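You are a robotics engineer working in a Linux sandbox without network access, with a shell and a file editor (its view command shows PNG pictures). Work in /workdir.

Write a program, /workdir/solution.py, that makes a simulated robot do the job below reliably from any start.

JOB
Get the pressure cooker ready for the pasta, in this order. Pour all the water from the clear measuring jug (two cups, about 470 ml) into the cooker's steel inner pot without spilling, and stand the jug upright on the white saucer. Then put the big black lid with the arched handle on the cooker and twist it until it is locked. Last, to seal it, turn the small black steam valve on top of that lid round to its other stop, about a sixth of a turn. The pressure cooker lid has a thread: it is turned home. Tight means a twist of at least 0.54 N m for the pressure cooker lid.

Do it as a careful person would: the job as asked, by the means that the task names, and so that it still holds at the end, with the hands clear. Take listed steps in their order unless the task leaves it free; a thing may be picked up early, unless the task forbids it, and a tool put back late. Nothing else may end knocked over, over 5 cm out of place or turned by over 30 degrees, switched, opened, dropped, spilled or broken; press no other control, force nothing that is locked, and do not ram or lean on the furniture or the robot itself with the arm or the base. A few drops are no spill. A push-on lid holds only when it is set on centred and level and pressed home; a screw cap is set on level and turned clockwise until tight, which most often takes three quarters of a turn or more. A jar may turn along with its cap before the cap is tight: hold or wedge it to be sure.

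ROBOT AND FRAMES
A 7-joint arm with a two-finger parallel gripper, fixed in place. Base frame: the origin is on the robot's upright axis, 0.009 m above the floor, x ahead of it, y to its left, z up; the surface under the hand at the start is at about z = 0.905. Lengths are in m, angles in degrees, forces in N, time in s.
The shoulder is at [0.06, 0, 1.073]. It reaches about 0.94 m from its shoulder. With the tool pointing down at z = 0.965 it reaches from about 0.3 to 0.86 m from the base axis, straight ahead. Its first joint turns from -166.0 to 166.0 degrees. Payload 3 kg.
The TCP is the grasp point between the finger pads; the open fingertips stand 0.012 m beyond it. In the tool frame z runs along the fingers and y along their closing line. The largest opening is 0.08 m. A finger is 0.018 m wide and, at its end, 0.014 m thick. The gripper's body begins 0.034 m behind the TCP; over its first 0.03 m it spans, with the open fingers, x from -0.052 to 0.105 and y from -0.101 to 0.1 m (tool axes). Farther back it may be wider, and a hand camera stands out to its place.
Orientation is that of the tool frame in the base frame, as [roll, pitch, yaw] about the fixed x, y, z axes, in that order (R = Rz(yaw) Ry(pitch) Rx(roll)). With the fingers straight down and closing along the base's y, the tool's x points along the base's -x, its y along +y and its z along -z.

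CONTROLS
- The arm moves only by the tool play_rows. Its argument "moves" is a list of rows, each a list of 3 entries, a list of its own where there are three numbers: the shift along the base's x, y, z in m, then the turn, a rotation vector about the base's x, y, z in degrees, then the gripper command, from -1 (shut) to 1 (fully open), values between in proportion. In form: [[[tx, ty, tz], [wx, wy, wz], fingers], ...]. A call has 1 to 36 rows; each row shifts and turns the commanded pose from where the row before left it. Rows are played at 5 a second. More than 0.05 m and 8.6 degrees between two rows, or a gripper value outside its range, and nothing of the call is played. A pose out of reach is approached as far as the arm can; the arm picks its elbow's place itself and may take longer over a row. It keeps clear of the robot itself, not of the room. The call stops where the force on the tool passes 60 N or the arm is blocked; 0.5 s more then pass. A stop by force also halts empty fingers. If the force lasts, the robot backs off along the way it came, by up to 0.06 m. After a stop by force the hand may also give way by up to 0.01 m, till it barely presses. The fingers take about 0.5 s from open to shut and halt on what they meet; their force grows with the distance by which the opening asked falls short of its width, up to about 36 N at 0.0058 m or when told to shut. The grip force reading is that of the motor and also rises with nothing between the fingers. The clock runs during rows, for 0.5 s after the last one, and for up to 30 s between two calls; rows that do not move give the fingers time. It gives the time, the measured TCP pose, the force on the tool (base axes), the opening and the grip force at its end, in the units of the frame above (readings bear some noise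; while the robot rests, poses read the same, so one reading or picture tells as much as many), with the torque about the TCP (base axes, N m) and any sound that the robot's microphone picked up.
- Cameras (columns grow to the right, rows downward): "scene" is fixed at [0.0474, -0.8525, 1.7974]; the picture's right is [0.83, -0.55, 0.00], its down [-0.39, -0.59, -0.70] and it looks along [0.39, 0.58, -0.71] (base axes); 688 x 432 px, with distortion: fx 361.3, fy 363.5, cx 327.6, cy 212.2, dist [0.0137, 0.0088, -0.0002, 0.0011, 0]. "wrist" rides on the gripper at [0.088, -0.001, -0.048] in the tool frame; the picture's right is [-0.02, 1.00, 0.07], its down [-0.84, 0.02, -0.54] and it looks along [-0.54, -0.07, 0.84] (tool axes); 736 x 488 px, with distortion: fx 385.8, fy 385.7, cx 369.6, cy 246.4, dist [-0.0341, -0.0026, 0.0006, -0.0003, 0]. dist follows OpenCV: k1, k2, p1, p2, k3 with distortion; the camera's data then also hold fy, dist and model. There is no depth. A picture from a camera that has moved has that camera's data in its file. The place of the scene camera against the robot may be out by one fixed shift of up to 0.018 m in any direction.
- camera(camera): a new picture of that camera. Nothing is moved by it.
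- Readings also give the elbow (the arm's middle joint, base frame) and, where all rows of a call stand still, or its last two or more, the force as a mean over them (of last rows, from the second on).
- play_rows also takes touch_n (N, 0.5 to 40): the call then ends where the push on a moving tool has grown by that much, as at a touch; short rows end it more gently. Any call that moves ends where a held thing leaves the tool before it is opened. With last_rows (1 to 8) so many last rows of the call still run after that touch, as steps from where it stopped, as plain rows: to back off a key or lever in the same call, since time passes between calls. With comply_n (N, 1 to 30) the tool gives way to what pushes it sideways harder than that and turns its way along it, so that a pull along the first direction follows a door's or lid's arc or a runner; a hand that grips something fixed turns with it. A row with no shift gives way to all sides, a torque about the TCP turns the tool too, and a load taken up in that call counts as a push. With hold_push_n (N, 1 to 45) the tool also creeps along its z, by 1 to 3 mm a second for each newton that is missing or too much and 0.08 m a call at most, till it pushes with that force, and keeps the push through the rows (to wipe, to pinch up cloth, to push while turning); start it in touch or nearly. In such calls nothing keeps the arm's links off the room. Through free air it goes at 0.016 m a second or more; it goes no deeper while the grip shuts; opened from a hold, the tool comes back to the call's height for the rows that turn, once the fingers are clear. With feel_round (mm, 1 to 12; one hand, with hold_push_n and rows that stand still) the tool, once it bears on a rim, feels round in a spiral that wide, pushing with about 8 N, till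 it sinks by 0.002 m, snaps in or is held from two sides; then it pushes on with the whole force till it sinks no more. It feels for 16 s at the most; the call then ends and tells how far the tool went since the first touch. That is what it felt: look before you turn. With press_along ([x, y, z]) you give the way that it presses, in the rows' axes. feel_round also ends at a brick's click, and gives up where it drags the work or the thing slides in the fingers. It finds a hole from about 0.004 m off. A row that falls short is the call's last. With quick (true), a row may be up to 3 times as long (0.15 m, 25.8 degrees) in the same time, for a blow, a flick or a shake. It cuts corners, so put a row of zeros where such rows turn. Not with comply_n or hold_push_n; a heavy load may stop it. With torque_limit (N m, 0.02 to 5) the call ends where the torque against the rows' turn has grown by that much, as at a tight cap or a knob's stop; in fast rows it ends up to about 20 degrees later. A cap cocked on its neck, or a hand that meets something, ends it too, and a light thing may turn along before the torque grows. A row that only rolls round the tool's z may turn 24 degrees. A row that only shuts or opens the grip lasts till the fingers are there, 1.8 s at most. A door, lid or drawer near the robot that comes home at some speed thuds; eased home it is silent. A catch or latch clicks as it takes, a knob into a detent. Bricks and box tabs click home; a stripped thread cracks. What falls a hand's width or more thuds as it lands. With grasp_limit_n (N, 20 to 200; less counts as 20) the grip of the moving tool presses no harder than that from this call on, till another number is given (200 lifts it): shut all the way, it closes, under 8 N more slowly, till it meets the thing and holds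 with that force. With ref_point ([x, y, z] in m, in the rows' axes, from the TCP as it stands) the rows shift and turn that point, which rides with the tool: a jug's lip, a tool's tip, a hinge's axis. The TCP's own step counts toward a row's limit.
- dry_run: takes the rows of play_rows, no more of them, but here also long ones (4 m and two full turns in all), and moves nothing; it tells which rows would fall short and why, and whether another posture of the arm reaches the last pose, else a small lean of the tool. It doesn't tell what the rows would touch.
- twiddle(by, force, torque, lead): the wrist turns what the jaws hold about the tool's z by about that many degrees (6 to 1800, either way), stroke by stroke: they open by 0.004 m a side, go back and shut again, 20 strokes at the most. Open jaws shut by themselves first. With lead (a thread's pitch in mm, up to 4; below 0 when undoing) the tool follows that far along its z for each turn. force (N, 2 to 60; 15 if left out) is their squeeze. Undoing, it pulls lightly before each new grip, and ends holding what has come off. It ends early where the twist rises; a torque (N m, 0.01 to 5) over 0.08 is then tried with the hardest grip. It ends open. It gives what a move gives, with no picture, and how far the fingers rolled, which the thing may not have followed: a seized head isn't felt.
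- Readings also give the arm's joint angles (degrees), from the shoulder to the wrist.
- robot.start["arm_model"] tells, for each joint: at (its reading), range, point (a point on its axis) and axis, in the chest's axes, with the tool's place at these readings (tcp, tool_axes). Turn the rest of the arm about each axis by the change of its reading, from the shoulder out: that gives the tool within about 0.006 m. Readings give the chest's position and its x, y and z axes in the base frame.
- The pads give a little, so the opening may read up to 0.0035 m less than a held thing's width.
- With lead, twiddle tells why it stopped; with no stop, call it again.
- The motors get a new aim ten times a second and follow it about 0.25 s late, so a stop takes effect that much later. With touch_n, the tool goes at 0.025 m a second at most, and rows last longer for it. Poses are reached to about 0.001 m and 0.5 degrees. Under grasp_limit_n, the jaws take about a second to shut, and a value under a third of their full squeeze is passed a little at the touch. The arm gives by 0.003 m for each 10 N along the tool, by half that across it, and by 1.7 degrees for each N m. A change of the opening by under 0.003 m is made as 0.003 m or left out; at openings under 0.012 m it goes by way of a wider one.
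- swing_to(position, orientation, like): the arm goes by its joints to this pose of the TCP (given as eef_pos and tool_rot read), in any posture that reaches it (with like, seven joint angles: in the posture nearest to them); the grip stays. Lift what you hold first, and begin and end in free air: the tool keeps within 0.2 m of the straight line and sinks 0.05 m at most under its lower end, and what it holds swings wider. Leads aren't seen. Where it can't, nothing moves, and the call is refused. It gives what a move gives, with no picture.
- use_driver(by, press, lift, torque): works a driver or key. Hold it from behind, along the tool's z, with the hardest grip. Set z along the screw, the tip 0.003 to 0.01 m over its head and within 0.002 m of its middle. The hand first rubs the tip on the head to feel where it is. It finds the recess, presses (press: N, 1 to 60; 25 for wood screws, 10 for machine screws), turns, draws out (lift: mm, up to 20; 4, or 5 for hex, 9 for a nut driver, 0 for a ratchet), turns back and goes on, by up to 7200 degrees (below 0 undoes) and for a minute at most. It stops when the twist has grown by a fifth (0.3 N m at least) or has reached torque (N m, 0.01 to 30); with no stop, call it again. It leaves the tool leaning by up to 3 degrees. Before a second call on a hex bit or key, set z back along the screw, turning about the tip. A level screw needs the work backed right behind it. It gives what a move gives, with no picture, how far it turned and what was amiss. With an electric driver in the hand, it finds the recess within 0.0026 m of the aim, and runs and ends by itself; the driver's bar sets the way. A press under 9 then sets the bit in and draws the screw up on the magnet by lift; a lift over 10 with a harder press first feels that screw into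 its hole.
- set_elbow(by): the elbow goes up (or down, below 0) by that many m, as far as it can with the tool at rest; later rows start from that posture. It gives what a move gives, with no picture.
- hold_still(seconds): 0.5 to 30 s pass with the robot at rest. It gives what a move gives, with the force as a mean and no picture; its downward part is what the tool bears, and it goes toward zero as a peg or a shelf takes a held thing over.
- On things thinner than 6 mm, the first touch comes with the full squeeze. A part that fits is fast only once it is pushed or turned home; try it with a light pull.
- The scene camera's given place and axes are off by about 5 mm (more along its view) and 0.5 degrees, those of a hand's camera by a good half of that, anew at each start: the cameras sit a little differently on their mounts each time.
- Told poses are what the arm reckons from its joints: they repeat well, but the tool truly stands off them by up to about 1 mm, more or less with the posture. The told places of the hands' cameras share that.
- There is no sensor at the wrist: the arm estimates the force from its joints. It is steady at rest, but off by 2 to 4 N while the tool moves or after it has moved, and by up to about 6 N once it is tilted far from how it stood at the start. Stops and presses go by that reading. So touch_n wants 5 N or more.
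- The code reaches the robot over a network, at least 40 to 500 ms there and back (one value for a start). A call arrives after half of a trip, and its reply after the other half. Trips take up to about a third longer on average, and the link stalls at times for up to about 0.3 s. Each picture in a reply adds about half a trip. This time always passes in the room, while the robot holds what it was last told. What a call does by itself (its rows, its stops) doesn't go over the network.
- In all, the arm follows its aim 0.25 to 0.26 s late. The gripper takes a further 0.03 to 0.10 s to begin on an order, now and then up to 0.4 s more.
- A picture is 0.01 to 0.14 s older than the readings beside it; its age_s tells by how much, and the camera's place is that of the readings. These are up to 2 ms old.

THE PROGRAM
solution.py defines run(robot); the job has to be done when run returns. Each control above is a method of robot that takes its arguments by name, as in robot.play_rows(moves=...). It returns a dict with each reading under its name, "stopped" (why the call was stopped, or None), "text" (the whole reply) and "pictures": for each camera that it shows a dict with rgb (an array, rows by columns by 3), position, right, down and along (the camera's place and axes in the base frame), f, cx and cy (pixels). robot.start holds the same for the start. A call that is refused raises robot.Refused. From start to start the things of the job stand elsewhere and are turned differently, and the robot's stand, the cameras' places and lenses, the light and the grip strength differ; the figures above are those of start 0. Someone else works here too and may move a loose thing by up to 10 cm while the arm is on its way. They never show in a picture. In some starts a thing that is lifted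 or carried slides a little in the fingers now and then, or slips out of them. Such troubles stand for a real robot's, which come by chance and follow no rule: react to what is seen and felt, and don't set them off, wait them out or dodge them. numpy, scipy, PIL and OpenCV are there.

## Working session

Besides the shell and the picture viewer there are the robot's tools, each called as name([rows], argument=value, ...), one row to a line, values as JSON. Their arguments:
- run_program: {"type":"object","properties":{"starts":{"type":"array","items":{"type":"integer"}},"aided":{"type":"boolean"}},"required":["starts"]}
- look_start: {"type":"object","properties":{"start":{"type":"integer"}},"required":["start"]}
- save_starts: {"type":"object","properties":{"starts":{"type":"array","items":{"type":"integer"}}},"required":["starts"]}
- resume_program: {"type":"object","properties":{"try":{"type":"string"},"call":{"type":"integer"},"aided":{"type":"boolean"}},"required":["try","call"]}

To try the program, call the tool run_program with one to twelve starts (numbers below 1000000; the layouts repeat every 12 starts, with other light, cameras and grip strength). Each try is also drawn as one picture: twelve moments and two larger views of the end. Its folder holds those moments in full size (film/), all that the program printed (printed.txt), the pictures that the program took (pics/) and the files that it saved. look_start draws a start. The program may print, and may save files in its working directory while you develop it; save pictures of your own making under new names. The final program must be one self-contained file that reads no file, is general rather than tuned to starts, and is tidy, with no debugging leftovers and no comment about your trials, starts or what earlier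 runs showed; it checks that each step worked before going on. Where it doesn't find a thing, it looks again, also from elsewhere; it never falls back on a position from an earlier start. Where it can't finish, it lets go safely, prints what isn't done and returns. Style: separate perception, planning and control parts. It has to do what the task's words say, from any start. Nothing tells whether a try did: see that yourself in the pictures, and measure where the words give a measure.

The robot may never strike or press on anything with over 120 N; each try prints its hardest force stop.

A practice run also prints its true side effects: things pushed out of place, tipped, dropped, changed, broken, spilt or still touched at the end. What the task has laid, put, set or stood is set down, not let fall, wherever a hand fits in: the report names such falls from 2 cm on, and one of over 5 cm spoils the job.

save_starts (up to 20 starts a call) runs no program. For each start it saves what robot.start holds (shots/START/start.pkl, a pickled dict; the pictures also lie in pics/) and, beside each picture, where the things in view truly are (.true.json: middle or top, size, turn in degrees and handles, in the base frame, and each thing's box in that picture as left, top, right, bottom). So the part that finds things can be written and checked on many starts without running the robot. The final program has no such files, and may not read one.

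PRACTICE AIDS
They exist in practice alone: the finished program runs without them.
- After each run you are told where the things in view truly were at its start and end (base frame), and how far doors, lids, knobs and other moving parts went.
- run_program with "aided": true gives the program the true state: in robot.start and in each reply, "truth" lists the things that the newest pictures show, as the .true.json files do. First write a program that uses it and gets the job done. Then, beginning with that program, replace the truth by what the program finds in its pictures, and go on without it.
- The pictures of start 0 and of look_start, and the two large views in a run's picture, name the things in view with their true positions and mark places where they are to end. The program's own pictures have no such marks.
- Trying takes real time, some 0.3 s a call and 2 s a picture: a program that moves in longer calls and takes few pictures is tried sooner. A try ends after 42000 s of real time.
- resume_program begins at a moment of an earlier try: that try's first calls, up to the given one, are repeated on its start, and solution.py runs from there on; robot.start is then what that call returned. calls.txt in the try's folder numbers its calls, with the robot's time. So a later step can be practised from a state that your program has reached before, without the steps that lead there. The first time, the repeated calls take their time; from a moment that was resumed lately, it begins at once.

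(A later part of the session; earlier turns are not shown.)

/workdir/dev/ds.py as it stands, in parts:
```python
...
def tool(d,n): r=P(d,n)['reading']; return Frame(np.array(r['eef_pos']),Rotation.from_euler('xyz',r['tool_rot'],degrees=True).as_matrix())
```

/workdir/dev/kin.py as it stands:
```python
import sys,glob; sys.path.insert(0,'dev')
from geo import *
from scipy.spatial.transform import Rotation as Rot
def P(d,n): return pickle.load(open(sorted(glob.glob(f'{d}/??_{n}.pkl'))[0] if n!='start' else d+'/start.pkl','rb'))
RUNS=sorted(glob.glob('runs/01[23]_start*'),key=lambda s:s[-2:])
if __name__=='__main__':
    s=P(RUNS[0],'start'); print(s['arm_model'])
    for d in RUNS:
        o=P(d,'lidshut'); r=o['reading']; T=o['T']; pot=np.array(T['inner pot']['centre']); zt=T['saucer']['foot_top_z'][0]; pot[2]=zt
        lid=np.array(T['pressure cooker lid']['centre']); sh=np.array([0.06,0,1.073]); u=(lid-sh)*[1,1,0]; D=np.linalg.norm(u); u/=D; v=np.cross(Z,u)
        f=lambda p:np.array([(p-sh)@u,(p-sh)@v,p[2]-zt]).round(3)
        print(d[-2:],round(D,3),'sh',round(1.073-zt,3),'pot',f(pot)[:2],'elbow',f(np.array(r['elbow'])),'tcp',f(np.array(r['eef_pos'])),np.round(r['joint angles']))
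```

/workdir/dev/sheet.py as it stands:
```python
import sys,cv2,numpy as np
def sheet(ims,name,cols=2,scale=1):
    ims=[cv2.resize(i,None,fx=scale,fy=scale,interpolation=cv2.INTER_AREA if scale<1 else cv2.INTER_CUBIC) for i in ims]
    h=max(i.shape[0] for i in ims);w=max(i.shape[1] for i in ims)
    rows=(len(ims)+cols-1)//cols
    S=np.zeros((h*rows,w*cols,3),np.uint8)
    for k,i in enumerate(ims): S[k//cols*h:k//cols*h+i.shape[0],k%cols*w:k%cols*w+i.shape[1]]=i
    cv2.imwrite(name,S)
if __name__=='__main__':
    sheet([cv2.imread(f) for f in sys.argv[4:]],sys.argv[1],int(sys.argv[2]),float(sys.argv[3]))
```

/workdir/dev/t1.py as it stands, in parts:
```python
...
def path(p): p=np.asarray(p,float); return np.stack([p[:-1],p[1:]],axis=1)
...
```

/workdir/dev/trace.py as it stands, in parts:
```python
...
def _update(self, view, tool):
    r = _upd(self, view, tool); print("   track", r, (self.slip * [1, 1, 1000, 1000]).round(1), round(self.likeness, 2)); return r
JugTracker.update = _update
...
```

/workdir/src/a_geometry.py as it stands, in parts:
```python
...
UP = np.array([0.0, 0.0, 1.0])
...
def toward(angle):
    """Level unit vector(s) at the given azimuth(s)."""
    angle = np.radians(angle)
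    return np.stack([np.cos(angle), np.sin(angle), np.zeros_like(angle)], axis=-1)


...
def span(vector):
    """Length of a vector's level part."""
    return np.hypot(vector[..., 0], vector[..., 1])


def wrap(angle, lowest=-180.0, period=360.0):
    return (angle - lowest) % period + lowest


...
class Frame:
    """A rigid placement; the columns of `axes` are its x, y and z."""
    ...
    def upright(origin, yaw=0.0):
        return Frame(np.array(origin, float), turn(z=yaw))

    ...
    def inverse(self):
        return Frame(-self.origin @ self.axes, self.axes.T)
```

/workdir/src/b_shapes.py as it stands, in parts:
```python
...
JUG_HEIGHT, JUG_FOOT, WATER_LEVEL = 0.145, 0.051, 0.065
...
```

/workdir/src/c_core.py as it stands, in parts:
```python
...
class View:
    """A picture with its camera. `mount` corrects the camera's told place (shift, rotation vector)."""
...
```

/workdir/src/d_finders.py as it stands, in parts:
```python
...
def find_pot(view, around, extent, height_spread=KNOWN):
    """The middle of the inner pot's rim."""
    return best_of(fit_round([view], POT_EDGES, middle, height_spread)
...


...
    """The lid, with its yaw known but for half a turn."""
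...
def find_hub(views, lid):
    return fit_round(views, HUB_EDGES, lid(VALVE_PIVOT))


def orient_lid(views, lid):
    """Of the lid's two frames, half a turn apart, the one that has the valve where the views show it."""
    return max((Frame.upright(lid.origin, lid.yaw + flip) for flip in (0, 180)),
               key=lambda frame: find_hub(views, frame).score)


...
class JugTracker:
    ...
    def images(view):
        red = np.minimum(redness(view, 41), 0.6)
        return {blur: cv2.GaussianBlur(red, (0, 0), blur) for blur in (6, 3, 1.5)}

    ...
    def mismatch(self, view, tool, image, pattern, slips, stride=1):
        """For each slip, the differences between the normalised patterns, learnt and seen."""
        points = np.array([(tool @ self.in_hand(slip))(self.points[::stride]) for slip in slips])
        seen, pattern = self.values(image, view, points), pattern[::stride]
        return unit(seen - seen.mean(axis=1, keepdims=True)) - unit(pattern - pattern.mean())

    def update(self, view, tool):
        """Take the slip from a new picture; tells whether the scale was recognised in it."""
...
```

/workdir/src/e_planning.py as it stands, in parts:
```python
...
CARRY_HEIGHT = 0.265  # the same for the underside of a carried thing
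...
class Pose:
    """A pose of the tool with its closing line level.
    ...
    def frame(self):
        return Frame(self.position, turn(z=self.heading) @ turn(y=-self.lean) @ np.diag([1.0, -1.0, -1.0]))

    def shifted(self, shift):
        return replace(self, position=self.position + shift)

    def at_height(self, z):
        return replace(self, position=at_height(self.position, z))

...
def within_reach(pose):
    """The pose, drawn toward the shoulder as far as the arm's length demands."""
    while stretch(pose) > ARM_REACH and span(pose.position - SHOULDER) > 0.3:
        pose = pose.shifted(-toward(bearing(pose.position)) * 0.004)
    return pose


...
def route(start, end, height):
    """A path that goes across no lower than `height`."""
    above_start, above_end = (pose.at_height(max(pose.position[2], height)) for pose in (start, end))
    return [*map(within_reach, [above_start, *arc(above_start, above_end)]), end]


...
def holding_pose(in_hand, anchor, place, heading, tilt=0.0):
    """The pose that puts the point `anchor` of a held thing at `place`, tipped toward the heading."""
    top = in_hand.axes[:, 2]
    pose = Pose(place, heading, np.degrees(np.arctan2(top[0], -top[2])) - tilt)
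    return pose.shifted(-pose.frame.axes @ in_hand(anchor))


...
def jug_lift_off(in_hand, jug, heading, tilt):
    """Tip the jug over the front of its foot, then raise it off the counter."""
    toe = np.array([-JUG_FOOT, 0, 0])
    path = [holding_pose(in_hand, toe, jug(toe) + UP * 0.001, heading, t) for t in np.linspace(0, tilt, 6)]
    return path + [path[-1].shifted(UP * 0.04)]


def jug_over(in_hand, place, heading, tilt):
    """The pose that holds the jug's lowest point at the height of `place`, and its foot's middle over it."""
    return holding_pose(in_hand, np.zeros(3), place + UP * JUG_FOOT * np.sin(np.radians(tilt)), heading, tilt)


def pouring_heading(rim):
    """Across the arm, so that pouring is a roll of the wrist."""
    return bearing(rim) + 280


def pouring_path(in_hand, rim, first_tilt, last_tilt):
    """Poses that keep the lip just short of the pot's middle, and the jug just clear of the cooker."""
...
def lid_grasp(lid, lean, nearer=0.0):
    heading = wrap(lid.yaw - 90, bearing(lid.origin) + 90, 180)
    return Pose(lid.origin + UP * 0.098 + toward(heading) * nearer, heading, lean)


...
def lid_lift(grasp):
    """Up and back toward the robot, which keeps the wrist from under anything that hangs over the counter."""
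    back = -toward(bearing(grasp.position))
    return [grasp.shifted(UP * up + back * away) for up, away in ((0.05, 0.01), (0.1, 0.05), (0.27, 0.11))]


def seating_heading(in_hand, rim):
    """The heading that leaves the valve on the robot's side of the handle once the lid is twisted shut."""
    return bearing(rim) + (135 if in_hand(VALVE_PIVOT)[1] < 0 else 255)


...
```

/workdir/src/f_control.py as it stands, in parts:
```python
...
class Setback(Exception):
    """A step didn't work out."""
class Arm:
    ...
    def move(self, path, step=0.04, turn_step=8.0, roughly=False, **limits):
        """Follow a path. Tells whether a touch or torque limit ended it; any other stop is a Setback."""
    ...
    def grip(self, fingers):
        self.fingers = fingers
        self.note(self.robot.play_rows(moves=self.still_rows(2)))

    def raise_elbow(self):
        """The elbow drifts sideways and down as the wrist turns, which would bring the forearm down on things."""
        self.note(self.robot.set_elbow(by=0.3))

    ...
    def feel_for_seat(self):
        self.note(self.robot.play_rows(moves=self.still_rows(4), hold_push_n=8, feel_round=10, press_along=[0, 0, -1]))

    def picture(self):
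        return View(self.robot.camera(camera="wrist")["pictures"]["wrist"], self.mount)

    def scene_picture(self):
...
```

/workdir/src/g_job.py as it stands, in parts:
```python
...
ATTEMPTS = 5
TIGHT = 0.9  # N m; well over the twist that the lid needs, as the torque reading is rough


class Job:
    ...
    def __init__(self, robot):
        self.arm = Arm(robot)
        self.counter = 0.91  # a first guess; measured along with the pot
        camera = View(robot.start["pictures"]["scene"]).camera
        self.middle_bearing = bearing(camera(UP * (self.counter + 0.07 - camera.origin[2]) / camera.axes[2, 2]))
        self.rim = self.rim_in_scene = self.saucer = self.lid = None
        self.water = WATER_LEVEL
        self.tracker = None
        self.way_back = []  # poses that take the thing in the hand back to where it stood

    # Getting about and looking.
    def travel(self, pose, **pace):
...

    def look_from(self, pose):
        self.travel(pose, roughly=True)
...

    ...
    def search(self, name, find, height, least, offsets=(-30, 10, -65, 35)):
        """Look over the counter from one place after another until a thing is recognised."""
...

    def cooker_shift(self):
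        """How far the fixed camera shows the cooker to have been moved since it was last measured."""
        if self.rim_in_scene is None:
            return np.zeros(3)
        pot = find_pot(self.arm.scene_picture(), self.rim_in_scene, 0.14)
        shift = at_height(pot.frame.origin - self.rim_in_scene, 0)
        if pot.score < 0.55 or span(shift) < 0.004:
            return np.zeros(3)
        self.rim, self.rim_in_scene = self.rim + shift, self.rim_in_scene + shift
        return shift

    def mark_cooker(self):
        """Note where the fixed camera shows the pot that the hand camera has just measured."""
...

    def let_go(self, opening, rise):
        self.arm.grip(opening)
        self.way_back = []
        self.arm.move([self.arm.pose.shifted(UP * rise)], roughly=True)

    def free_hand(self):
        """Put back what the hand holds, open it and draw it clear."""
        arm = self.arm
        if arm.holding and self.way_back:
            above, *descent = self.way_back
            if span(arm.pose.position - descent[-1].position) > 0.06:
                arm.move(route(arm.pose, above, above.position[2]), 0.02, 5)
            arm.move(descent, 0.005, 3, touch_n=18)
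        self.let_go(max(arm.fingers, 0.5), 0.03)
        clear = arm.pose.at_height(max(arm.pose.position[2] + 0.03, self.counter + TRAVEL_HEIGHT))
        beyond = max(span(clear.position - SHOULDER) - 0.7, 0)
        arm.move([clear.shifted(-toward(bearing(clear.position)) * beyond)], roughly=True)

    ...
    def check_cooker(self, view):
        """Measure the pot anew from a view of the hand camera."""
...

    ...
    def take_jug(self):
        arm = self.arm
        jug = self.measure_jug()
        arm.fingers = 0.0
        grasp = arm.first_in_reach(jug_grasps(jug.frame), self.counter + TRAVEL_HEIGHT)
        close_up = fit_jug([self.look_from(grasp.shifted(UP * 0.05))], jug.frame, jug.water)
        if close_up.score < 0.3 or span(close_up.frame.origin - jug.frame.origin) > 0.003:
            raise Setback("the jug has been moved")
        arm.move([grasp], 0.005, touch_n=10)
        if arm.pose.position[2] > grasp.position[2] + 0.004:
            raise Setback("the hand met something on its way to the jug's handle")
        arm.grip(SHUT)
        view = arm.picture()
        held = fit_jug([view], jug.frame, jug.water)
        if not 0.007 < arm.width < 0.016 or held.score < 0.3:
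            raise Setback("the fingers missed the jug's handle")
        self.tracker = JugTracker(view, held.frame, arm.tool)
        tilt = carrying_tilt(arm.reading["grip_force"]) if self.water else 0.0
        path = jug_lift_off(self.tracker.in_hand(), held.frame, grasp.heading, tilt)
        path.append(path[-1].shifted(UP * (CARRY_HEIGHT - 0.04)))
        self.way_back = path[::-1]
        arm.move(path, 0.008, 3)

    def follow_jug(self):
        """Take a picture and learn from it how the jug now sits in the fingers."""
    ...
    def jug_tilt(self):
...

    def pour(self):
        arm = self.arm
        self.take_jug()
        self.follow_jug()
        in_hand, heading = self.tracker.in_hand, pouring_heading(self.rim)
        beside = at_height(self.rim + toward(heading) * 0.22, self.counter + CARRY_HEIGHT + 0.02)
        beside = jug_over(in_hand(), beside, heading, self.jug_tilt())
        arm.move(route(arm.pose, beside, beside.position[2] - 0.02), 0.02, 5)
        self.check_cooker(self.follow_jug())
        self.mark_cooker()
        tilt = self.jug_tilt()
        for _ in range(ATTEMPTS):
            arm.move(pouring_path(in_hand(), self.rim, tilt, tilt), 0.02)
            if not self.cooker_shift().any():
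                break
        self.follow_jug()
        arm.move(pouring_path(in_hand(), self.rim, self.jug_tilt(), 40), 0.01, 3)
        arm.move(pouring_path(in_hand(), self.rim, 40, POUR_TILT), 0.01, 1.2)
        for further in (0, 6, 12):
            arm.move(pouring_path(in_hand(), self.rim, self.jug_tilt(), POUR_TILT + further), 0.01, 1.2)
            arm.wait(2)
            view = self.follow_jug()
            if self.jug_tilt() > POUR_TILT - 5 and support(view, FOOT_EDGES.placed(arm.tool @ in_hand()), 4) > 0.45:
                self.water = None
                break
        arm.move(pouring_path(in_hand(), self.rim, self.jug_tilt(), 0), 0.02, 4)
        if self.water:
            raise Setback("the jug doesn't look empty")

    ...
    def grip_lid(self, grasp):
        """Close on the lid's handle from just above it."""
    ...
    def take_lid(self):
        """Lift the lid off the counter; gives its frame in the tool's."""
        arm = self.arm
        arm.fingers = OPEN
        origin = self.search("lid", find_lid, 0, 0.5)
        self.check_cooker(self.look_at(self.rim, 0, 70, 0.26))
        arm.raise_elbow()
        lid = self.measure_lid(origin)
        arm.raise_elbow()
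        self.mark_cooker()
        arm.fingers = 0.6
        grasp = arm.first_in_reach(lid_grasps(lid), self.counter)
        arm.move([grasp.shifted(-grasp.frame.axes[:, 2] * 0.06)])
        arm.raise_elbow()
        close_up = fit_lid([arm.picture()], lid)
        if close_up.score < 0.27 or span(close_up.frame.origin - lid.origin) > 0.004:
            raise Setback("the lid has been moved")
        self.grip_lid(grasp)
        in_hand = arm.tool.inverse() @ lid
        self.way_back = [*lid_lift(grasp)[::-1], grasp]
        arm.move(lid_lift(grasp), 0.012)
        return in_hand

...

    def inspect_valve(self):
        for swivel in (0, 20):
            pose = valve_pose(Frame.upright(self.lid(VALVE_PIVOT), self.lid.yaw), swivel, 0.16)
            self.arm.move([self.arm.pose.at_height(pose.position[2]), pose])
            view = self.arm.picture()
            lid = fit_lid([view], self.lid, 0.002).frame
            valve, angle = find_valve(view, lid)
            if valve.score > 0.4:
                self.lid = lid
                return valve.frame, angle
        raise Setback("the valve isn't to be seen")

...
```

```bash
cd /workdir && python3 - <<'EOF'
p='src/g_job.py'; s=open(p).read()
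def between(s,a,b,new):
    i=s.index(a); j=s.index(b,i); return s[:i]+new+s[j:]
s=s.replace('''TIGHT = 0.9  # N m; well over the twist that the lid needs, as the torque reading is rough
''','''TIGHT = 1.1  # N m; twice the twist that the lid needs, as the torque reading is rough
LEAST_TWIST = 20.0  # a lid that stops before it has turned this far is cocked, not locked
''')
s=s.replace('''        self.rim = self.rim_in_scene = self.saucer = self.lid = None
        self.water = WATER_LEVEL
        self.tracker = None
        self.way_back = []  # poses that take the thing in the hand back to where it stood
''','''        self.rim = self.saucer = None  # the middles of the pot's rim and of the saucer's foot
        self.water = WATER_LEVEL  # None once the jug is empty
        self.tracker = None
        self.lid = None  # its frame, while it is taken to be on the cooker
        self.twisted = 0.0
        self.put_back = None  # takes the thing in the hand back to where it stood
''')
s=between(s,'    def cooker_shift(self):','    def let_go(','')
s=between(s,'    def let_go(','        self.let_go(max(arm.fingers','''    def let_go(self, opening, rise):
        self.arm.grip(opening)
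        self.put_back = None
        self.arm.move([self.arm.pose.shifted(UP * rise)], roughly=True)

    def free_hand(self):
        """Put back what the hand holds, open it and draw it clear."""
        arm = self.arm
        if arm.holding and self.put_back:
            self.put_back()
''')
s=s.replace('''        path.append(path[-1].shifted(UP * (CARRY_HEIGHT - 0.04)))
        self.way_back = path[::-1]
        arm.move(path, 0.008, 3)
''','''        self.put_back = lambda: self.put_jug_back(held.frame, grasp.heading)
        arm.move([*path, path[-1].shifted(UP * CARRY_HEIGHT)], 0.008, 3)

    def put_jug_back(self, place, heading):
        """Land the jug on the front of its foot, then level it."""
        arm = self.arm

        def landing():
            self.tracker.update(arm.picture(), arm.tool)
            return jug_lift_off(self.tracker.in_hand(), place, heading, max(self.jug_tilt(), 0))[::-1]

        if self.jug_tilt() > 25:
            arm.move(pouring_path(self.tracker.in_hand(), self.rim, self.jug_tilt(), 15), 0.02, 4)
        above = landing()[0].shifted(UP * 0.03)
        arm.move(route(arm.pose, above, min(arm.pose.position[2], above.position[2] + CARRY_HEIGHT)), 0.02, 5)
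        arm.move(landing(), 0.004, 2, touch_n=25)
''')
s=between(s,'    def pour(self):','        self.follow_jug()\n        arm.move(pouring_path(in_hand(), self.rim, self.jug_tilt(), 40)','''    def bring_jug_to_pot(self):
        """Measure the pot from beyond it, where the hand camera faces it; the fixed camera tells if it stays put."""
        arm = self.arm
        for _ in range(ATTEMPTS):
            self.follow_jug()
            heading = pouring_heading(self.rim)
            beyond = at_height(self.rim + toward(heading) * 0.22, self.counter + CARRY_HEIGHT + 0.02)
            pose = within_reach(jug_over(self.tracker.in_hand(), beyond, heading, self.jug_tilt()))
            arm.move(route(arm.pose, pose, pose.position[2] - 0.02), 0.02, 5, roughly=True)
            self.check_cooker(self.follow_jug())
            before = find_pot(arm.scene_picture(), self.rim, 0.05)
            arm.move(pouring_path(self.tracker.in_hand(), self.rim, self.jug_tilt(), self.jug_tilt()), 0.02)
            after = find_pot(arm.scene_picture(), self.rim, 0.15)
            if min(before.score, after.score) < 0.55 or span(after.frame.origin - before.frame.origin) < 0.01:
                return
            self.rim = self.rim + at_height(after.frame.origin - before.frame.origin, 0)
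        raise Setback("the cooker doesn't stay put")

    def pour(self):
        arm = self.arm
        self.take_jug()
        self.bring_jug_to_pot()
        in_hand = self.tracker.in_hand
''')
s=s.replace('''        self.mark_cooker()
''','')
s=between(s,'        self.way_back = [*lid_lift','    def inspect_valve(','''        self.put_back = lambda: self.put_lid_back(grasp)
        arm.move(lid_lift(grasp), 0.012)
        return in_hand

    def put_lid_back(self, grasp):
        *descent, above = lid_lift(grasp)
        self.lid = None
        self.arm.move(route(self.arm.pose, above, above.position[2]), 0.02, 5)
        self.arm.raise_elbow()
        self.arm.move([*descent[::-1], grasp], 0.005, touch_n=18)

    def lower_lid(self, in_hand, heading):
        """Bring the held lid over the pot, lower it into its seat and let go."""
        arm = self.arm
        seat = holding_pose(in_hand, np.zeros(3), self.rim + UP * LID_SEAT, heading)
        self.lid, self.twisted = seat.frame @ in_hand, 0.0
        arm.move([seat.shifted(UP * 0.04)], 0.02)
        arm.move([seat.shifted(-UP * 0.008)], 0.002, touch_n=14)
        if arm.pose.position[2] > seat.position[2] + 0.003:
            arm.feel_for_seat()
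        if arm.pose.position[2] > seat.position[2] + 0.007:
            raise Setback("the lid doesn't go into its seat")
        self.let_go(0.6, 0.03)

    def inspect_lid(self):
        """Look at the lid on the cooker; tells whether it sits in its seat."""
        seat = self.rim + UP * LID_SEAT
        for swivel in (0, 20):
            view = self.look_from(Pose(seat + UP * 0.21, lid_grasp(self.lid, 0).heading + swivel))
            lid = find_lid(view, seat, 0.05, 0.005)
            if lid.score > 0.45:
                self.lid = orient_lid([view], lid.frame)
                return span(self.lid.origin - seat) < 0.005 and self.lid.origin[2] < seat[2] + 0.0035
        self.lid = None
        raise Setback("the lid isn't to be seen on the cooker")

    def grip_lid_on_cooker(self):
        grasp = lid_grasp(self.lid, 0)
        self.travel(grasp.shifted(UP * 0.04))
        self.grip_lid(grasp)

    def reseat_lid(self):
        """Lift the gripped lid off the cooker and set it on anew."""
        in_hand = self.arm.tool.inverse() @ self.lid
        self.arm.move([self.arm.pose.shifted(UP * 0.025)], 0.005)
        self.lower_lid(in_hand, self.arm.pose.heading)

    def put_lid_on(self):
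        if self.lid is None:
            in_hand = self.take_lid()
            self.lower_lid(in_hand, seating_heading(in_hand, self.rim))
        for _ in range(3):
            if self.inspect_lid():
                return
            self.grip_lid_on_cooker()
            self.reseat_lid()
        raise Setback("the lid doesn't sit in its seat")

    def twist_lid(self, angle, **limits):
        """Turn the gripped lid clockwise; tells whether the torque limit ended it."""
        before = self.arm.pose
        stopped = self.arm.move([replace(before, heading=before.heading - angle)], turn_step=1.4, **limits)
        turned = before.heading - self.arm.pose.heading
        self.lid, self.twisted = Frame.upright(self.lid.origin, self.lid.yaw - turned), self.twisted + turned
        return stopped

    def lock_lid(self):
        """Twist the lid till it is tight. If the cooker turns along first, pressing on the lid holds it."""
        arm = self.arm
        self.grip_lid_on_cooker()
        slack = arm.reading["moment"][2]
        tight = self.twist_lid(max(40 - self.twisted, 5), torque_limit=TIGHT)
        for _ in range(4):
            if tight or self.twisted > 58:
                break
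            tight = self.twist_lid(5, torque_limit=TIGHT, hold_push_n=15)
            tight = tight or arm.reading["moment"][2] - slack > TIGHT + 0.2
        if not tight:
            raise Setback("the lid doesn't get tight")
        if self.twisted < LEAST_TWIST:
            self.twist_lid(-self.twisted - 3, torque_limit=2 * TIGHT)
            self.reseat_lid()
            raise Setback("the lid jammed in its thread")
        self.let_go(0.6, 0.08)

''')
open(p,'w').write(s)
p='src/e_planning.py'; s=open(p).read()
s=s.replace('''    """Tip the jug over the front of its foot, then raise it off the counter."""''','''    """Poses that tip the standing jug over the front of its foot."""''')
s=s.replace('''    path = [holding_pose(in_hand, toe, jug(toe) + UP * 0.001, heading, t) for t in np.linspace(0, tilt, 6)]
    return path + [path[-1].shifted(UP * 0.04)]''','''    return [holding_pose(in_hand, toe, jug(toe) + UP * 0.001, heading, t) for t in np.linspace(0, tilt, 6)]''')
open(p,'w').write(s)
EOF
grep -n "way_back\|rim_in_scene\|mark_cooker\|cooker_shift" src/*.py; cat src/b_shapes.py src/c_core.py src/d_finders.py
```

```text
# -------------------------------------------------------------------------------------- shapes
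# Each thing's own frame has its origin on its axis, at the level that it stands on, and z up.

POT_RADIUS, POT_HEIGHT, COOKER_RADIUS = 0.096, 0.231, 0.14
SAUCER_RADIUS, SAUCER_HEIGHT, SAUCER_SEAT = 0.0745, 0.02, 0.011
JUG_HEIGHT, JUG_FOOT, WATER_LEVEL = 0.145, 0.051, 0.065
LID_RADIUS, LID_RIM, LID_SEAT = 0.124, 0.028, -0.0087
VALVE_PIVOT, VALVE_TRAVEL = np.array([0.055, 0.045, 0.0]), 60.0


# How an edge shows: weights of the red, green and blue step from its left side to its right.
DARK = np.full(3, 1 / 3)
GLASS = np.array([1.5, -1.0, 0.0])
ANY = np.zeros(3)


@dataclass(frozen=True)
class Edges:
    """Short pieces of outline, each with its two ends and the colour step across it."""
    ends: np.ndarray
    cues: np.ndarray

    @property
    def middles(self):
        return self.ends.mean(axis=1)

    def __add__(self, other):
        return Edges(np.concatenate([self.ends, other.ends]), np.concatenate([self.cues, other.cues]))

    def placed(self, frame):
        return Edges(frame(self.ends), self.cues)


def circle(radius, z, inside, count=72):
    """A circle round the z axis; `radius` and `z` may also be given for each of its pieces."""
    angles = np.arange(count)[:, None] * 360 / count + [-0.5, 0.5]
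    ends = toward(angles) * np.reshape(radius, (-1, 1, 1)) + UP * np.reshape(z, (-1, 1, 1))
    return Edges(ends, np.tile(inside, (count, 1)))


def polyline(corners, count, left=ANY):
    corners = np.array(corners, float)
    way = np.append(0, np.cumsum(np.linalg.norm(np.diff(corners, axis=0), axis=1)))
    points = np.column_stack([np.interp(np.linspace(0, way[-1], count + 1), way, c) for c in corners.T])
    return Edges(np.stack([points[:-1], points[1:]], axis=1), np.tile(left, (count, 1)))


def jug_radius(z):
    return 0.052 + 0.008 * z / JUG_HEIGHT


def jug_wall(angles, heights):
    """A grid of points on the jug's wall. The handle is at azimuth 0."""
    z = np.array(heights)[:, None, None]
    return toward(np.array(angles, float)) * jug_radius(z) + UP * z


POT_EDGES = circle(POT_RADIUS, 0.0, DARK)
SAUCER_EDGES = circle(SAUCER_RADIUS, SAUCER_HEIGHT, -DARK)
FOOT_EDGES = circle(JUG_FOOT, 0.006, GLASS) + circle(0.046, 0.003, -GLASS)
JUG_HANDLE = polyline([(0.061, 0, 0.133), (0.08, 0, 0.133), (0.088, 0, 0.13), (0.0935, 0, 0.123),
                       (0.0955, 0, 0.112), (0.092, 0, 0.032)], 30, GLASS)


def water_edges(level):
    return circle(jug_radius(level) - 0.0036, level, GLASS)


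def handle_edges(jug, view):
    """The two sides of the round handle of the jug at the frame `jug`, as that view sees them."""
    bar = JUG_HANDLE.placed(jug)
    side = 0.0055 * unit(np.cross(bar.ends[:, 1] - bar.ends[:, 0], bar.middles - view.camera.origin))[:, None]
    return Edges(bar.ends + side, -bar.cues) + Edges(bar.ends - side, bar.cues)


def lid_fittings():
    """The lid's two tabs and the two upper edges of its handle, which runs along y."""
    x, y, z = 0.1403, 0.017, 0.0297
    tab = (polyline([(0.126, -y, z), (0.137, -y, z)], 3, DARK) + polyline([(x, -0.014, z), (x, 0.014, z)], 5, DARK)
           + polyline([(0.137, y, z), (0.126, y, z)], 3, DARK))
    arch = polyline([(0.0163, s, 0.1064 - 3.96 * s ** 2 - 208 * s ** 4) for s in np.linspace(-0.07, 0.07, 29)], 28)
    return tab + arch + (tab + arch).placed(Frame.upright(np.zeros(3), 180))


LID_FITTINGS = lid_fittings()
LID_PROFILE = np.array([(0.12, 0), (0.1232, 0.02), (0.1164, 0.036), (0.1065, 0.044), (0.0955, 0.052)])
HUB_EDGES = circle(0.0092, 0.0805, ANY, 24) + circle(0.0024, 0.0805, DARK, 12)
LEVER_EDGES = (polyline([(-0.004, -0.014, 0.0755), (-0.004, -0.034, 0.0755),
                         (0.004, -0.034, 0.0755), (0.004, -0.014, 0.0755)], 24)
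               + polyline([(0.004, -0.014, 0.066), (0.004, -0.033, 0.066)], 8))


def dome_edges(lid, view):
    """The outline of the rounded body of the lid at the frame `lid`, as that view sees it."""
    eye = lid.inverse()(view.camera.origin)
    radii, heights = LID_PROFILE.T
    ahead = toward(np.arange(0.0, 360, 5)) @ eye
    outermost = np.argmax((radii - ahead[:, None]) / (eye[2] - heights), axis=1)
    return circle(radii[outermost], heights[outermost], DARK).placed(lid)


def lid_edges(lid, view):
    return dome_edges(lid, view) + LID_FITTINGS.placed(lid)


# ---------------------------------------------------------------------------------- perception


class View:
    """A picture with its camera. `mount` corrects the camera's told place (shift, rotation vector)."""

    def __init__(self, picture, mount=np.zeros(6)):
        left, _, right = np.linalg.svd(np.column_stack([picture[k] for k in ("right", "down", "along")]))
        self.told = Frame(np.array(picture["position"], float), left @ right)
        self.focal = np.array([picture["f"], picture.get("fy", picture["f"])])
        self.centre = np.array([picture["cx"], picture["cy"]])
        self.distortion = picture.get("dist", np.zeros(5))
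        rgb = np.asarray(picture["rgb"], np.float32)
        self.size = np.array(rgb.shape[1::-1])
        # Differences of logarithms depend neither on the exposure nor on the colour cast.
        self.tone = np.log(cv2.GaussianBlur(rgb, (0, 0), 0.7) + 15)
        self.remount(mount)

    def remount(self, mount):
        self.camera = self.told @ Frame(mount[:3], turn(*mount[3:]))

    def project(self, points):
        local = (points - self.camera.origin) @ self.camera.axes
        depth = np.maximum(local[..., 2], 1e-3)
        x, y = local[..., 0] / depth, local[..., 1] / depth
        k1, k2, p1, p2, k3 = self.distortion
        r2 = np.minimum(x * x + y * y, 2.5)
        gain = 1 + r2 * (k1 + r2 * (k2 + r2 * k3)) + 2 * np.clip(p1 * y + p2 * x, -0.1, 0.1)
        return np.stack([x * gain + p2 * r2, y * gain + p1 * r2], axis=-1) * self.focal + self.centre

    def shows(self, pixels, margin=3):
        return np.all((pixels >= margin) & (pixels < self.size - margin), axis=-1)


def sample(image, pixels):
    """Values of an image at a two-dimensional array of pixels."""
    return cv2.remap(image, pixels.astype(np.float32), None, cv2.INTER_LINEAR, borderMode=cv2.BORDER_REPLICATE)


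def edge_profiles(view, edges, reach):
    """Each projected edge's middle and normal, and the contrast at offsets of up to `reach` pixels."""
    ends = view.project(edges.ends)
    middle, along = ends.mean(axis=1), unit(ends[:, 1] - ends[:, 0])
    normal = along[:, ::-1] * [-1, 1]
    offsets = np.arange(-reach - 1, reach + 1.1, 0.5)
    line = middle[:, None] + offsets[:, None] * normal[:, None]
    lines = [sample(view.tone, line + side * along[:, None]) for side in (-1.5, 0, 1.5)]
    tone = np.mean(lines, axis=0)

    def contrast(step):
        return np.where(edges.cues.any(axis=1)[:, None], np.einsum("ijk,ik->ij", step, edges.cues),
                        np.sqrt((step ** 2).mean(axis=2)))

    askew = abs(contrast(lines[2] - lines[0]))[:, 2:-2]
    return middle, normal, offsets[2:-2], contrast(tone[:, 4:] - tone[:, :-4]), askew


def nearest_edges(view, edges, reach):
    """For each segment the best edge pixel nearby, its normal, its offset and a weight from 0 to 1."""
    middle, normal, offsets, strength, askew = edge_profiles(view, edges, reach)
    before, here, after = strength[:, :-2], strength[:, 1:-1], strength[:, 2:]
    peaks = np.where((here > before) & (here >= after) & (here > 2 * askew[:, 1:-1]), here, 0)
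    best = np.argmax(peaks * np.exp(-(offsets[1:-1] / reach) ** 2), axis=1)
    pick = np.arange(len(best)), best
    bend = np.minimum(before[pick] - 2 * here[pick] + after[pick], -1e-6)
    offset = offsets[best + 1] + np.clip(0.25 * (before[pick] - after[pick]) / bend, -0.25, 0.25)
    weight = view.shows(middle) * np.minimum(peaks[pick] / 0.05, 1)
    return middle + offset[:, None] * normal, normal, offset, weight


def fit_edges(views, outline, guess, spread, reaches=(10, 6, 3, 2)):
    """Adjust the parameters of `outline(parameters, view)` until it lies on the views' edges.

    `spread` tells how far each parameter is expected to be from its guess.
    """
    guess, spread = np.array(guess, float), np.array(spread, float)
    change = np.zeros(len(guess))

    def residuals(trial, matches, tolerance):
        misses = []
        for view, (pixel, normal, _, weight) in zip(views, matches):
            middle = view.project(outline(guess + trial * spread, view).middles)
            miss = ((middle - pixel) * normal).sum(axis=1) / tolerance
            misses.append(weight * tolerance * np.sign(miss) * np.sqrt(np.log1p(miss ** 2)))
        return np.concatenate(misses + [trial])

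    for reach in reaches:
        matches = [nearest_edges(view, outline(guess + change * spread, view), reach) for view in views]
        change = least_squares(residuals, change, args=(matches, reach / 4), method="lm", max_nfev=200).x
    return guess + change * spread


def support(view, edges, tolerance=1.2):
    """The share of the segments in view that lie on an edge; 0 if too few of them are in view."""
    seen = view.shows(view.project(edges.middles))
    if seen.mean() < 0.25:
        return 0.0
    _, _, offset, weight = nearest_edges(view, edges, 4)
    return float(np.mean((weight * (abs(offset) < tolerance))[seen]))


def circle_votes(view, grid, radius, inside):
    """For each point of a level grid, how much of a circle round it the view shows, from 0 to 1."""
    cell = grid[0, 1, 0] - grid[0, 0, 0]
    pixels = view.project(grid)
    grey = cv2.GaussianBlur(sample(view.tone @ inside, pixels), (0, 0), 0.8)
    slope = np.stack(np.gradient(grey)[::-1], axis=-1) * view.shows(pixels, 6)[..., None]
    size = np.linalg.norm(slope, axis=-1)
    clarity = np.minimum(size / 0.02, 1)
    votes = np.zeros_like(grey)
    spokes = toward(np.arange(0, 360, 7.5))[:, :2]
    for spoke in spokes:
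        facing = slope @ spoke / (size + 1e-6)
        match = (clarity * np.maximum(facing, 0) ** 8).astype(np.float32)
        shift = np.column_stack([np.eye(2), -spoke * radius / cell])
        votes += cv2.warpAffine(match, shift, grey.shape[::-1])
    return votes / len(spokes)


def find_circles(view, around, extent, radius, inside, count=1, cell=0.003):
    """The likeliest middles of a level circle near `around` and at its height."""
    steps = np.arange(-extent - radius, extent + radius, cell)
    grid = around + np.stack([*np.meshgrid(steps, steps), np.zeros((len(steps),) * 2)], axis=-1)
    votes = circle_votes(view, grid, radius, inside) * (span(grid - around) < extent)
    found = []
    for _ in range(count):
        best = np.unravel_index(np.argmax(votes), votes.shape)
        found.append(grid[best])
        votes[span(grid - grid[best]) < radius] = 0
    return found


KNOWN = 0.0003  # the spread of a height that is known beforehand


@dataclass(frozen=True)
class Sighting:
    """Where a thing seems to be, and how well (0 to 1) the pictures bear that out."""
    frame: Frame
    score: float
    water: float = None


def mean_support(views, outline):
    return float(np.mean([support(view, outline(view)) for view in views]))


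def best_of(sightings):
    return max(sightings, key=lambda sighting: sighting.score)


def fit_round(views, edges, origin, height_spread=KNOWN):
    """Refine the place of a round thing."""
    origin = fit_edges(views, lambda place, _: edges.placed(Frame.upright(place)), origin, [0.01, 0.01, height_spread])
    frame = Frame.upright(origin)
    return Sighting(frame, mean_support(views, lambda _: edges.placed(frame)))


def find_pot(view, around, extent, height_spread=KNOWN):
    """The middle of the inner pot's rim."""
    return best_of(fit_round([view], POT_EDGES, middle, height_spread)
                   for middle in find_circles(view, around, extent, POT_RADIUS, DARK))


def calibrate_on_pot(views, rim):
    """Fit the rim's middle together with the error of the hand camera's mount."""
    def outline(values, view):
        view.remount(values[3:])
        return POT_EDGES.placed(Frame.upright(values[:3]))

    values = fit_edges(views, outline, [*rim, *np.zeros(6)], [0.02] * 3 + [0.003] * 3 + [0.3] * 3, (14, 10, 6, 3, 2))
    score = min(support(view, outline(values, view)) for view in views)
    return Sighting(Frame.upright(values[:3]), score), values[3:]


def find_saucer(view, around, extent):
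    middles = find_circles(view, around + UP * SAUCER_HEIGHT, extent, SAUCER_RADIUS, -DARK, count=3)
    return best_of(fit_round([view], SAUCER_EDGES, at_height(middle, around[2])) for middle in middles)


def redness(view, width=21):
    """How much each pixel stands out as a red stroke less than `width` pixels wide."""
    red = view.tone[..., 0] - view.tone[..., 1]
    return cv2.morphologyEx(red, cv2.MORPH_TOPHAT, np.ones((width, width), np.uint8))


def print_contrast(view, red, jug):
    """How clearly (0 to 1) the rows of the jug's red scale show against the gaps between them."""
    angles = np.arange(-108, -46, 2)
    rows, gaps = (view.project(jug(jug_wall(angles, heights)))
                  for heights in ((0.087, 0.089, 0.091, 0.113, 0.115, 0.117), (0.076, 0.102, 0.128)))
    contrast = np.mean(sample(red, rows) * view.shows(rows)) - np.mean(sample(red, gaps))
    return float(np.tanh(max(contrast, 0) / 0.1))


def jug_base_edges(jug, water):
    """The clear wall doesn't show; the water's surface does, or the foot where there is no water."""
    return (FOOT_EDGES if water is None else water_edges(water)).placed(jug)


def fit_jug(views, jug, water):
    def outline(values, view):
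        frame = Frame.upright(values[:3], values[3])
        return jug_base_edges(frame, water and values[4]) + handle_edges(frame, view)

    spread = [0.005, 0.005, KNOWN if water else 0.005, 4, 0.01]
    values = fit_edges(views, outline, [*jug.origin, jug.yaw, water or 0], spread, (6, 4, 3, 2))
    frame, water = Frame.upright(values[:3], values[3]), water and values[4]
    score = np.sqrt(mean_support(views, lambda _: jug_base_edges(frame, water))
                    * mean_support(views, lambda view: handle_edges(frame, view)))
    return Sighting(frame, score, water)


def orient_jug(views, origin, water):
    """Find which way the handle of a jug at about that place points."""
    values = fit_edges(views, lambda trial, _: jug_base_edges(Frame.upright(trial[:3]), water and trial[3]),
                       [*origin, water or 0], [0.01, 0.01, KNOWN if water else 0.005, 0.01])
    reds = [redness(view) for view in views]

    def evidence(jug):
        return sum(support(view, handle_edges(jug, view), 2) + 0.5 * print_contrast(view, red, jug)
                   for view, red in zip(views, reds))

    jug = max((Frame.upright(values[:3], yaw) for yaw in np.arange(0, 360, 1.5)), key=evidence)
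    return fit_jug(views, jug, water and values[3])


def find_jug(view, around, extent, water):
    level, radius = (0.006, JUG_FOOT) if water is None else (water, jug_radius(water) - 0.0036)
    middles = find_circles(view, around + UP * level, extent, radius, GLASS, count=3)
    return best_of(orient_jug([view], at_height(middle, around[2]), water) for middle in middles)


def fit_lid(views, lid, height_spread=KNOWN):
    values = fit_edges(views, lambda trial, view: lid_edges(Frame.upright(trial[:3], trial[3]), view),
                       [*lid.origin, lid.yaw], [0.01, 0.01, height_spread, 4])
    frame = Frame.upright(values[:3], values[3])
    return Sighting(frame, mean_support(views, lambda view: lid_edges(frame, view)))


def find_lid(view, around, extent, height_spread=KNOWN):
    """The lid, with its yaw known but for half a turn."""
    sightings = []
    for middle in find_circles(view, around + UP * LID_RIM, extent, LID_RADIUS, DARK, count=2, cell=0.005):
        origin = fit_edges([view], lambda place, _: dome_edges(Frame.upright(place), view),
                           at_height(middle, around[2]), [0.01, 0.01, height_spread], (16, 10, 6, 3))
        lid = max((Frame.upright(origin, yaw) for yaw in range(180)),
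                  key=lambda frame: support(view, LID_FITTINGS.placed(frame), 2))
        sightings.append(fit_lid([view], lid, height_spread))
    return best_of(sightings)


def find_hub(views, lid):
    return fit_round(views, HUB_EDGES, lid(VALVE_PIVOT))


def orient_lid(views, lid):
    """Of the lid's two frames, half a turn apart, the one that has the valve where the views show it."""
    return max((Frame.upright(lid.origin, lid.yaw + flip) for flip in (0, 180)),
               key=lambda frame: find_hub(views, frame).score)


def find_valve(view, lid):
    """The frame at the valve's pivot, turned like the lid, and how far the valve's lever is turned."""
    hub = find_hub([view], lid)

    def lever(angle):
        return LEVER_EDGES.placed(Frame.upright(hub.frame.origin, lid.yaw + angle))

    angle = max(np.arange(-15, VALVE_TRAVEL + 15), key=lambda trial: support(view, lever(trial), 2))
    angle, = fit_edges([view], lambda trial, _: lever(trial[0]), [angle], [5], (3, 2))
    return Sighting(Frame.upright(hub.frame.origin, lid.yaw), min(hub.score, support(view, lever(angle), 2))), angle


class JugTracker:
    """Follows the jug's sagging and sliding in the fingers by its red scale, learnt at the grasp."""

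    def __init__(self, view, jug, tool):
        self.pivot = jug.inverse()(tool.origin)
        self.as_grasped = tool.inverse() @ jug
        self.slip = np.zeros(4)
        grid = jug_wall(np.arange(-100, -34, 1.0), np.arange(0.052, 0.13, 0.001))
        self.points = grid[view.shows(view.project(jug(grid)))]
        self.patterns = {blur: self.values(image, view, jug(self.points)[None])[0]
                         for blur, image in self.images(view).items()}

    @staticmethod
    def images(view):
        red = np.minimum(redness(view, 41), 0.6)
        return {blur: cv2.GaussianBlur(red, (0, 0), blur) for blur in (6, 3, 1.5)}

    @staticmethod
    def values(image, view, points):
        return sample(image, view.project(points))

    def in_hand(self, slip=None):
        """The jug's frame in the tool's, given its sag, its swivel and its slide outward and upward."""
        sag, swivel, outward, upward = self.slip if slip is None else slip
        axes = turn(y=-sag) @ turn(z=swivel)
        return self.as_grasped @ Frame(self.pivot - axes @ self.pivot + [outward, 0, upward], axes)

    def mismatch(self, view, tool, image, pattern, slips, stride=1):
        """For each slip, the differences between the normalised patterns, learnt and seen."""
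        points = np.array([(tool @ self.in_hand(slip))(self.points[::stride]) for slip in slips])
        seen, pattern = self.values(image, view, points), pattern[::stride]
        return unit(seen - seen.mean(axis=1, keepdims=True)) - unit(pattern - pattern.mean())

    def update(self, view, tool):
        """Take the slip from a new picture; tells whether the scale was recognised in it."""
        images = self.images(view)
        ranges = np.arange(-9, 31, 1.5), (-3, 0, 3), np.arange(-2, 3) * 0.003, np.arange(-4, 2) * 0.003
        slips = self.slip + np.stack(np.meshgrid(*ranges), axis=-1).reshape(-1, 4)
        slip = slips[np.argmin((self.mismatch(view, tool, images[6], self.patterns[6], slips, 7) ** 2).sum(axis=1))]
        steps = np.diag([0.2, 0.2, 0.0003, 0.0003])
        for blur in np.repeat(list(images), 6):
            errors = self.mismatch(view, tool, images[blur], self.patterns[blur], [slip, *(slip + steps), *(slip - steps)])
            slip = slip - np.linalg.lstsq((errors[1:5] - errors[5:]).T / 2, errors[0], rcond=None)[0] @ steps
        self.likeness = 1 - (errors[0] ** 2).sum() / 2
        if self.likeness > 0.5:
            self.slip = slip
        return self.likeness > 0.5
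```

```bash
cd /workdir && python3 - <<'EOF'
p='src/g_job.py'; s=open(p).read()
s=s.replace('''        arm.move(route(arm.pose, above, min(arm.pose.position[2], above.position[2] + CARRY_HEIGHT)), 0.02, 5)''','''        arm.move(route(arm.pose, above, above.position[2] - 0.03 + CARRY_HEIGHT), 0.02, 5)''')
open(p,'w').write(s)
p='src/d_finders.py'; s=open(p).read()
s=s.replace('''            errors = self.mismatch(view, tool, images[blur], self.patterns[blur], [slip, *(slip + steps), *(slip - steps)])
''','''            trials = [slip, *(slip + steps), *(slip - steps)]
            errors = self.mismatch(view, tool, images[blur], self.patterns[blur], trials)
''')
s=s.replace('''        self.likeness = 1 - (errors[0] ** 2).sum() / 2
        if self.likeness > 0.5:
            self.slip = slip
        return self.likeness > 0.5''','''        correlation = 1 - (errors[0] ** 2).sum() / 2
        if correlation > 0.5:
            self.slip = slip
        return correlation > 0.5''')
open(p,'w').write(s)
p='dev/trace.py'; s=open(p).read()
s=s.replace('round(self.likeness, 2))','round(1 - (self.mismatch(view, tool, self.images(view)[1.5], self.patterns[1.5], [self.slip])[0] ** 2).sum() / 2, 2))')
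open(p,'w').write(s)
EOF
grep -n "def V" -A4 dev/ds.py; ls runs/019_start25/pics | tail -12; grep -n "camera wrist" runs/019_start25/printed.txt | tail -4; grep -c "def put_jug_back\|def twist_lid" src/g_job.py
```

```text
17:def V(d,n):
18-    o=P(d,n)['pictures']; pic=o.get('wrist') or o['scene']; v=View(pic,M[d][3:] if 'wrist' in o else np.zeros(6)); v.rgb=np.array(pic['rgb']); return v
19-def TT(d,n): return P(d,n)['T']
20-def tjug(d,n):
21-    t=TT(d,n)['measuring jug']; return Frame.upright(at_height(np.array(t['centre'])-0.021*toward(t['yaw']),t['foot_top_z'][0]),t['yaw'])
084_scene.json
084_scene.png
088_wrist.json
088_wrist.png
100_wrist.json
100_wrist.png
112_wrist.json
112_wrist.png
120_wrist.json
120_wrist.png
127_wrist.json
127_wrist.png
119:82 camera wrist
132:92 camera wrist
140:98 camera wrist
148:104 camera wrist
2
```

```bash
cd /workdir && cat > dev/t15.py <<'EOF'
import glob,json
from PIL import Image
for n in 'a_geometry b_shapes c_core d_finders'.split(): exec(open(f'/workdir/src/{n}.py').read())
import re
def load(f):
    j=json.load(open(f[:-4]+'.json')); j=j.get('camera',j) if isinstance(j.get('camera'),dict) else j; j['rgb']=np.array(Image.open(f).convert('RGB')); return View(j)
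if __name__=='__main__':
  for s in (25,26,27,28,29,31,32,33,35):
    d=f'runs/019_start{s}'; L=open(d+'/printed.txt').read().split('\n')
    pics=sorted(glob.glob(d+'/pics/*_wrist.png'))
    k=[i for i,l in enumerate(L) if 'inspect_lid' in l][0]
    n=sum('camera wrist' in l for l in L[k:])
    v=load(pics[-n])
    o=np.array(re.search(r'\[(.*?)\]',L[k+2]).group(1).split(),float)
    lid=find_lid(v,o,0.05,0.005)
    print(s,round(lid.score,2),[(round(wrap(lid.frame.yaw+f)),round(find_hub([v],Frame.upright(lid.frame.origin,lid.frame.yaw+f)).score,2)) for f in (0,180)])
EOF
python3 dev/t15.py
```

```text
25 0.72 [(79, 0.16), (-101, 0.53)]
26 0.63 [(66, 0.09), (-114, 0.67)]
27 0.75 [(65, 0.23), (-115, 0.58)]
28 0.83 [(69, 0.11), (-111, 0.5)]
29 0.75 [(59, 0.04), (-121, 0.5)]
31 0.75 [(65, 0.21), (-115, 0.72)]
32 0.77 [(22, 0.19), (-158, 0.53)]
33 0.73 [(68, 0.06), (-112, 0.47)]
35 0.81 [(17, 0.14), (-163, 0.58)]
```

```bash
cd /workdir && cat > dev/x2.py <<'EOF'

def _once(name, action):
    f = getattr(Job, name); done = []
    def g(self, *a, **k):
        if not done:
            done.append(1); return action(f, self, *a, **k)
        return f(self, *a, **k)
    setattr(Job, name, g)
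def _after(f, self, *a, **k):
    f(self, *a, **k); raise Setback("injected")
_once('bring_jug_to_pot', _after)
_once('hover_over_saucer', _after)
def _off(f, self, *a, **k):
    self.rim = self.rim + [0.02, -0.025, 0]; return f(self, *a, **k)
_once('lower_lid', _off)
def _no(f, self):
    f(self); return False
_once('inspect_lid', _no)
EOF
dev/build dev/x2.py
```

```text
1228 solution.py
```

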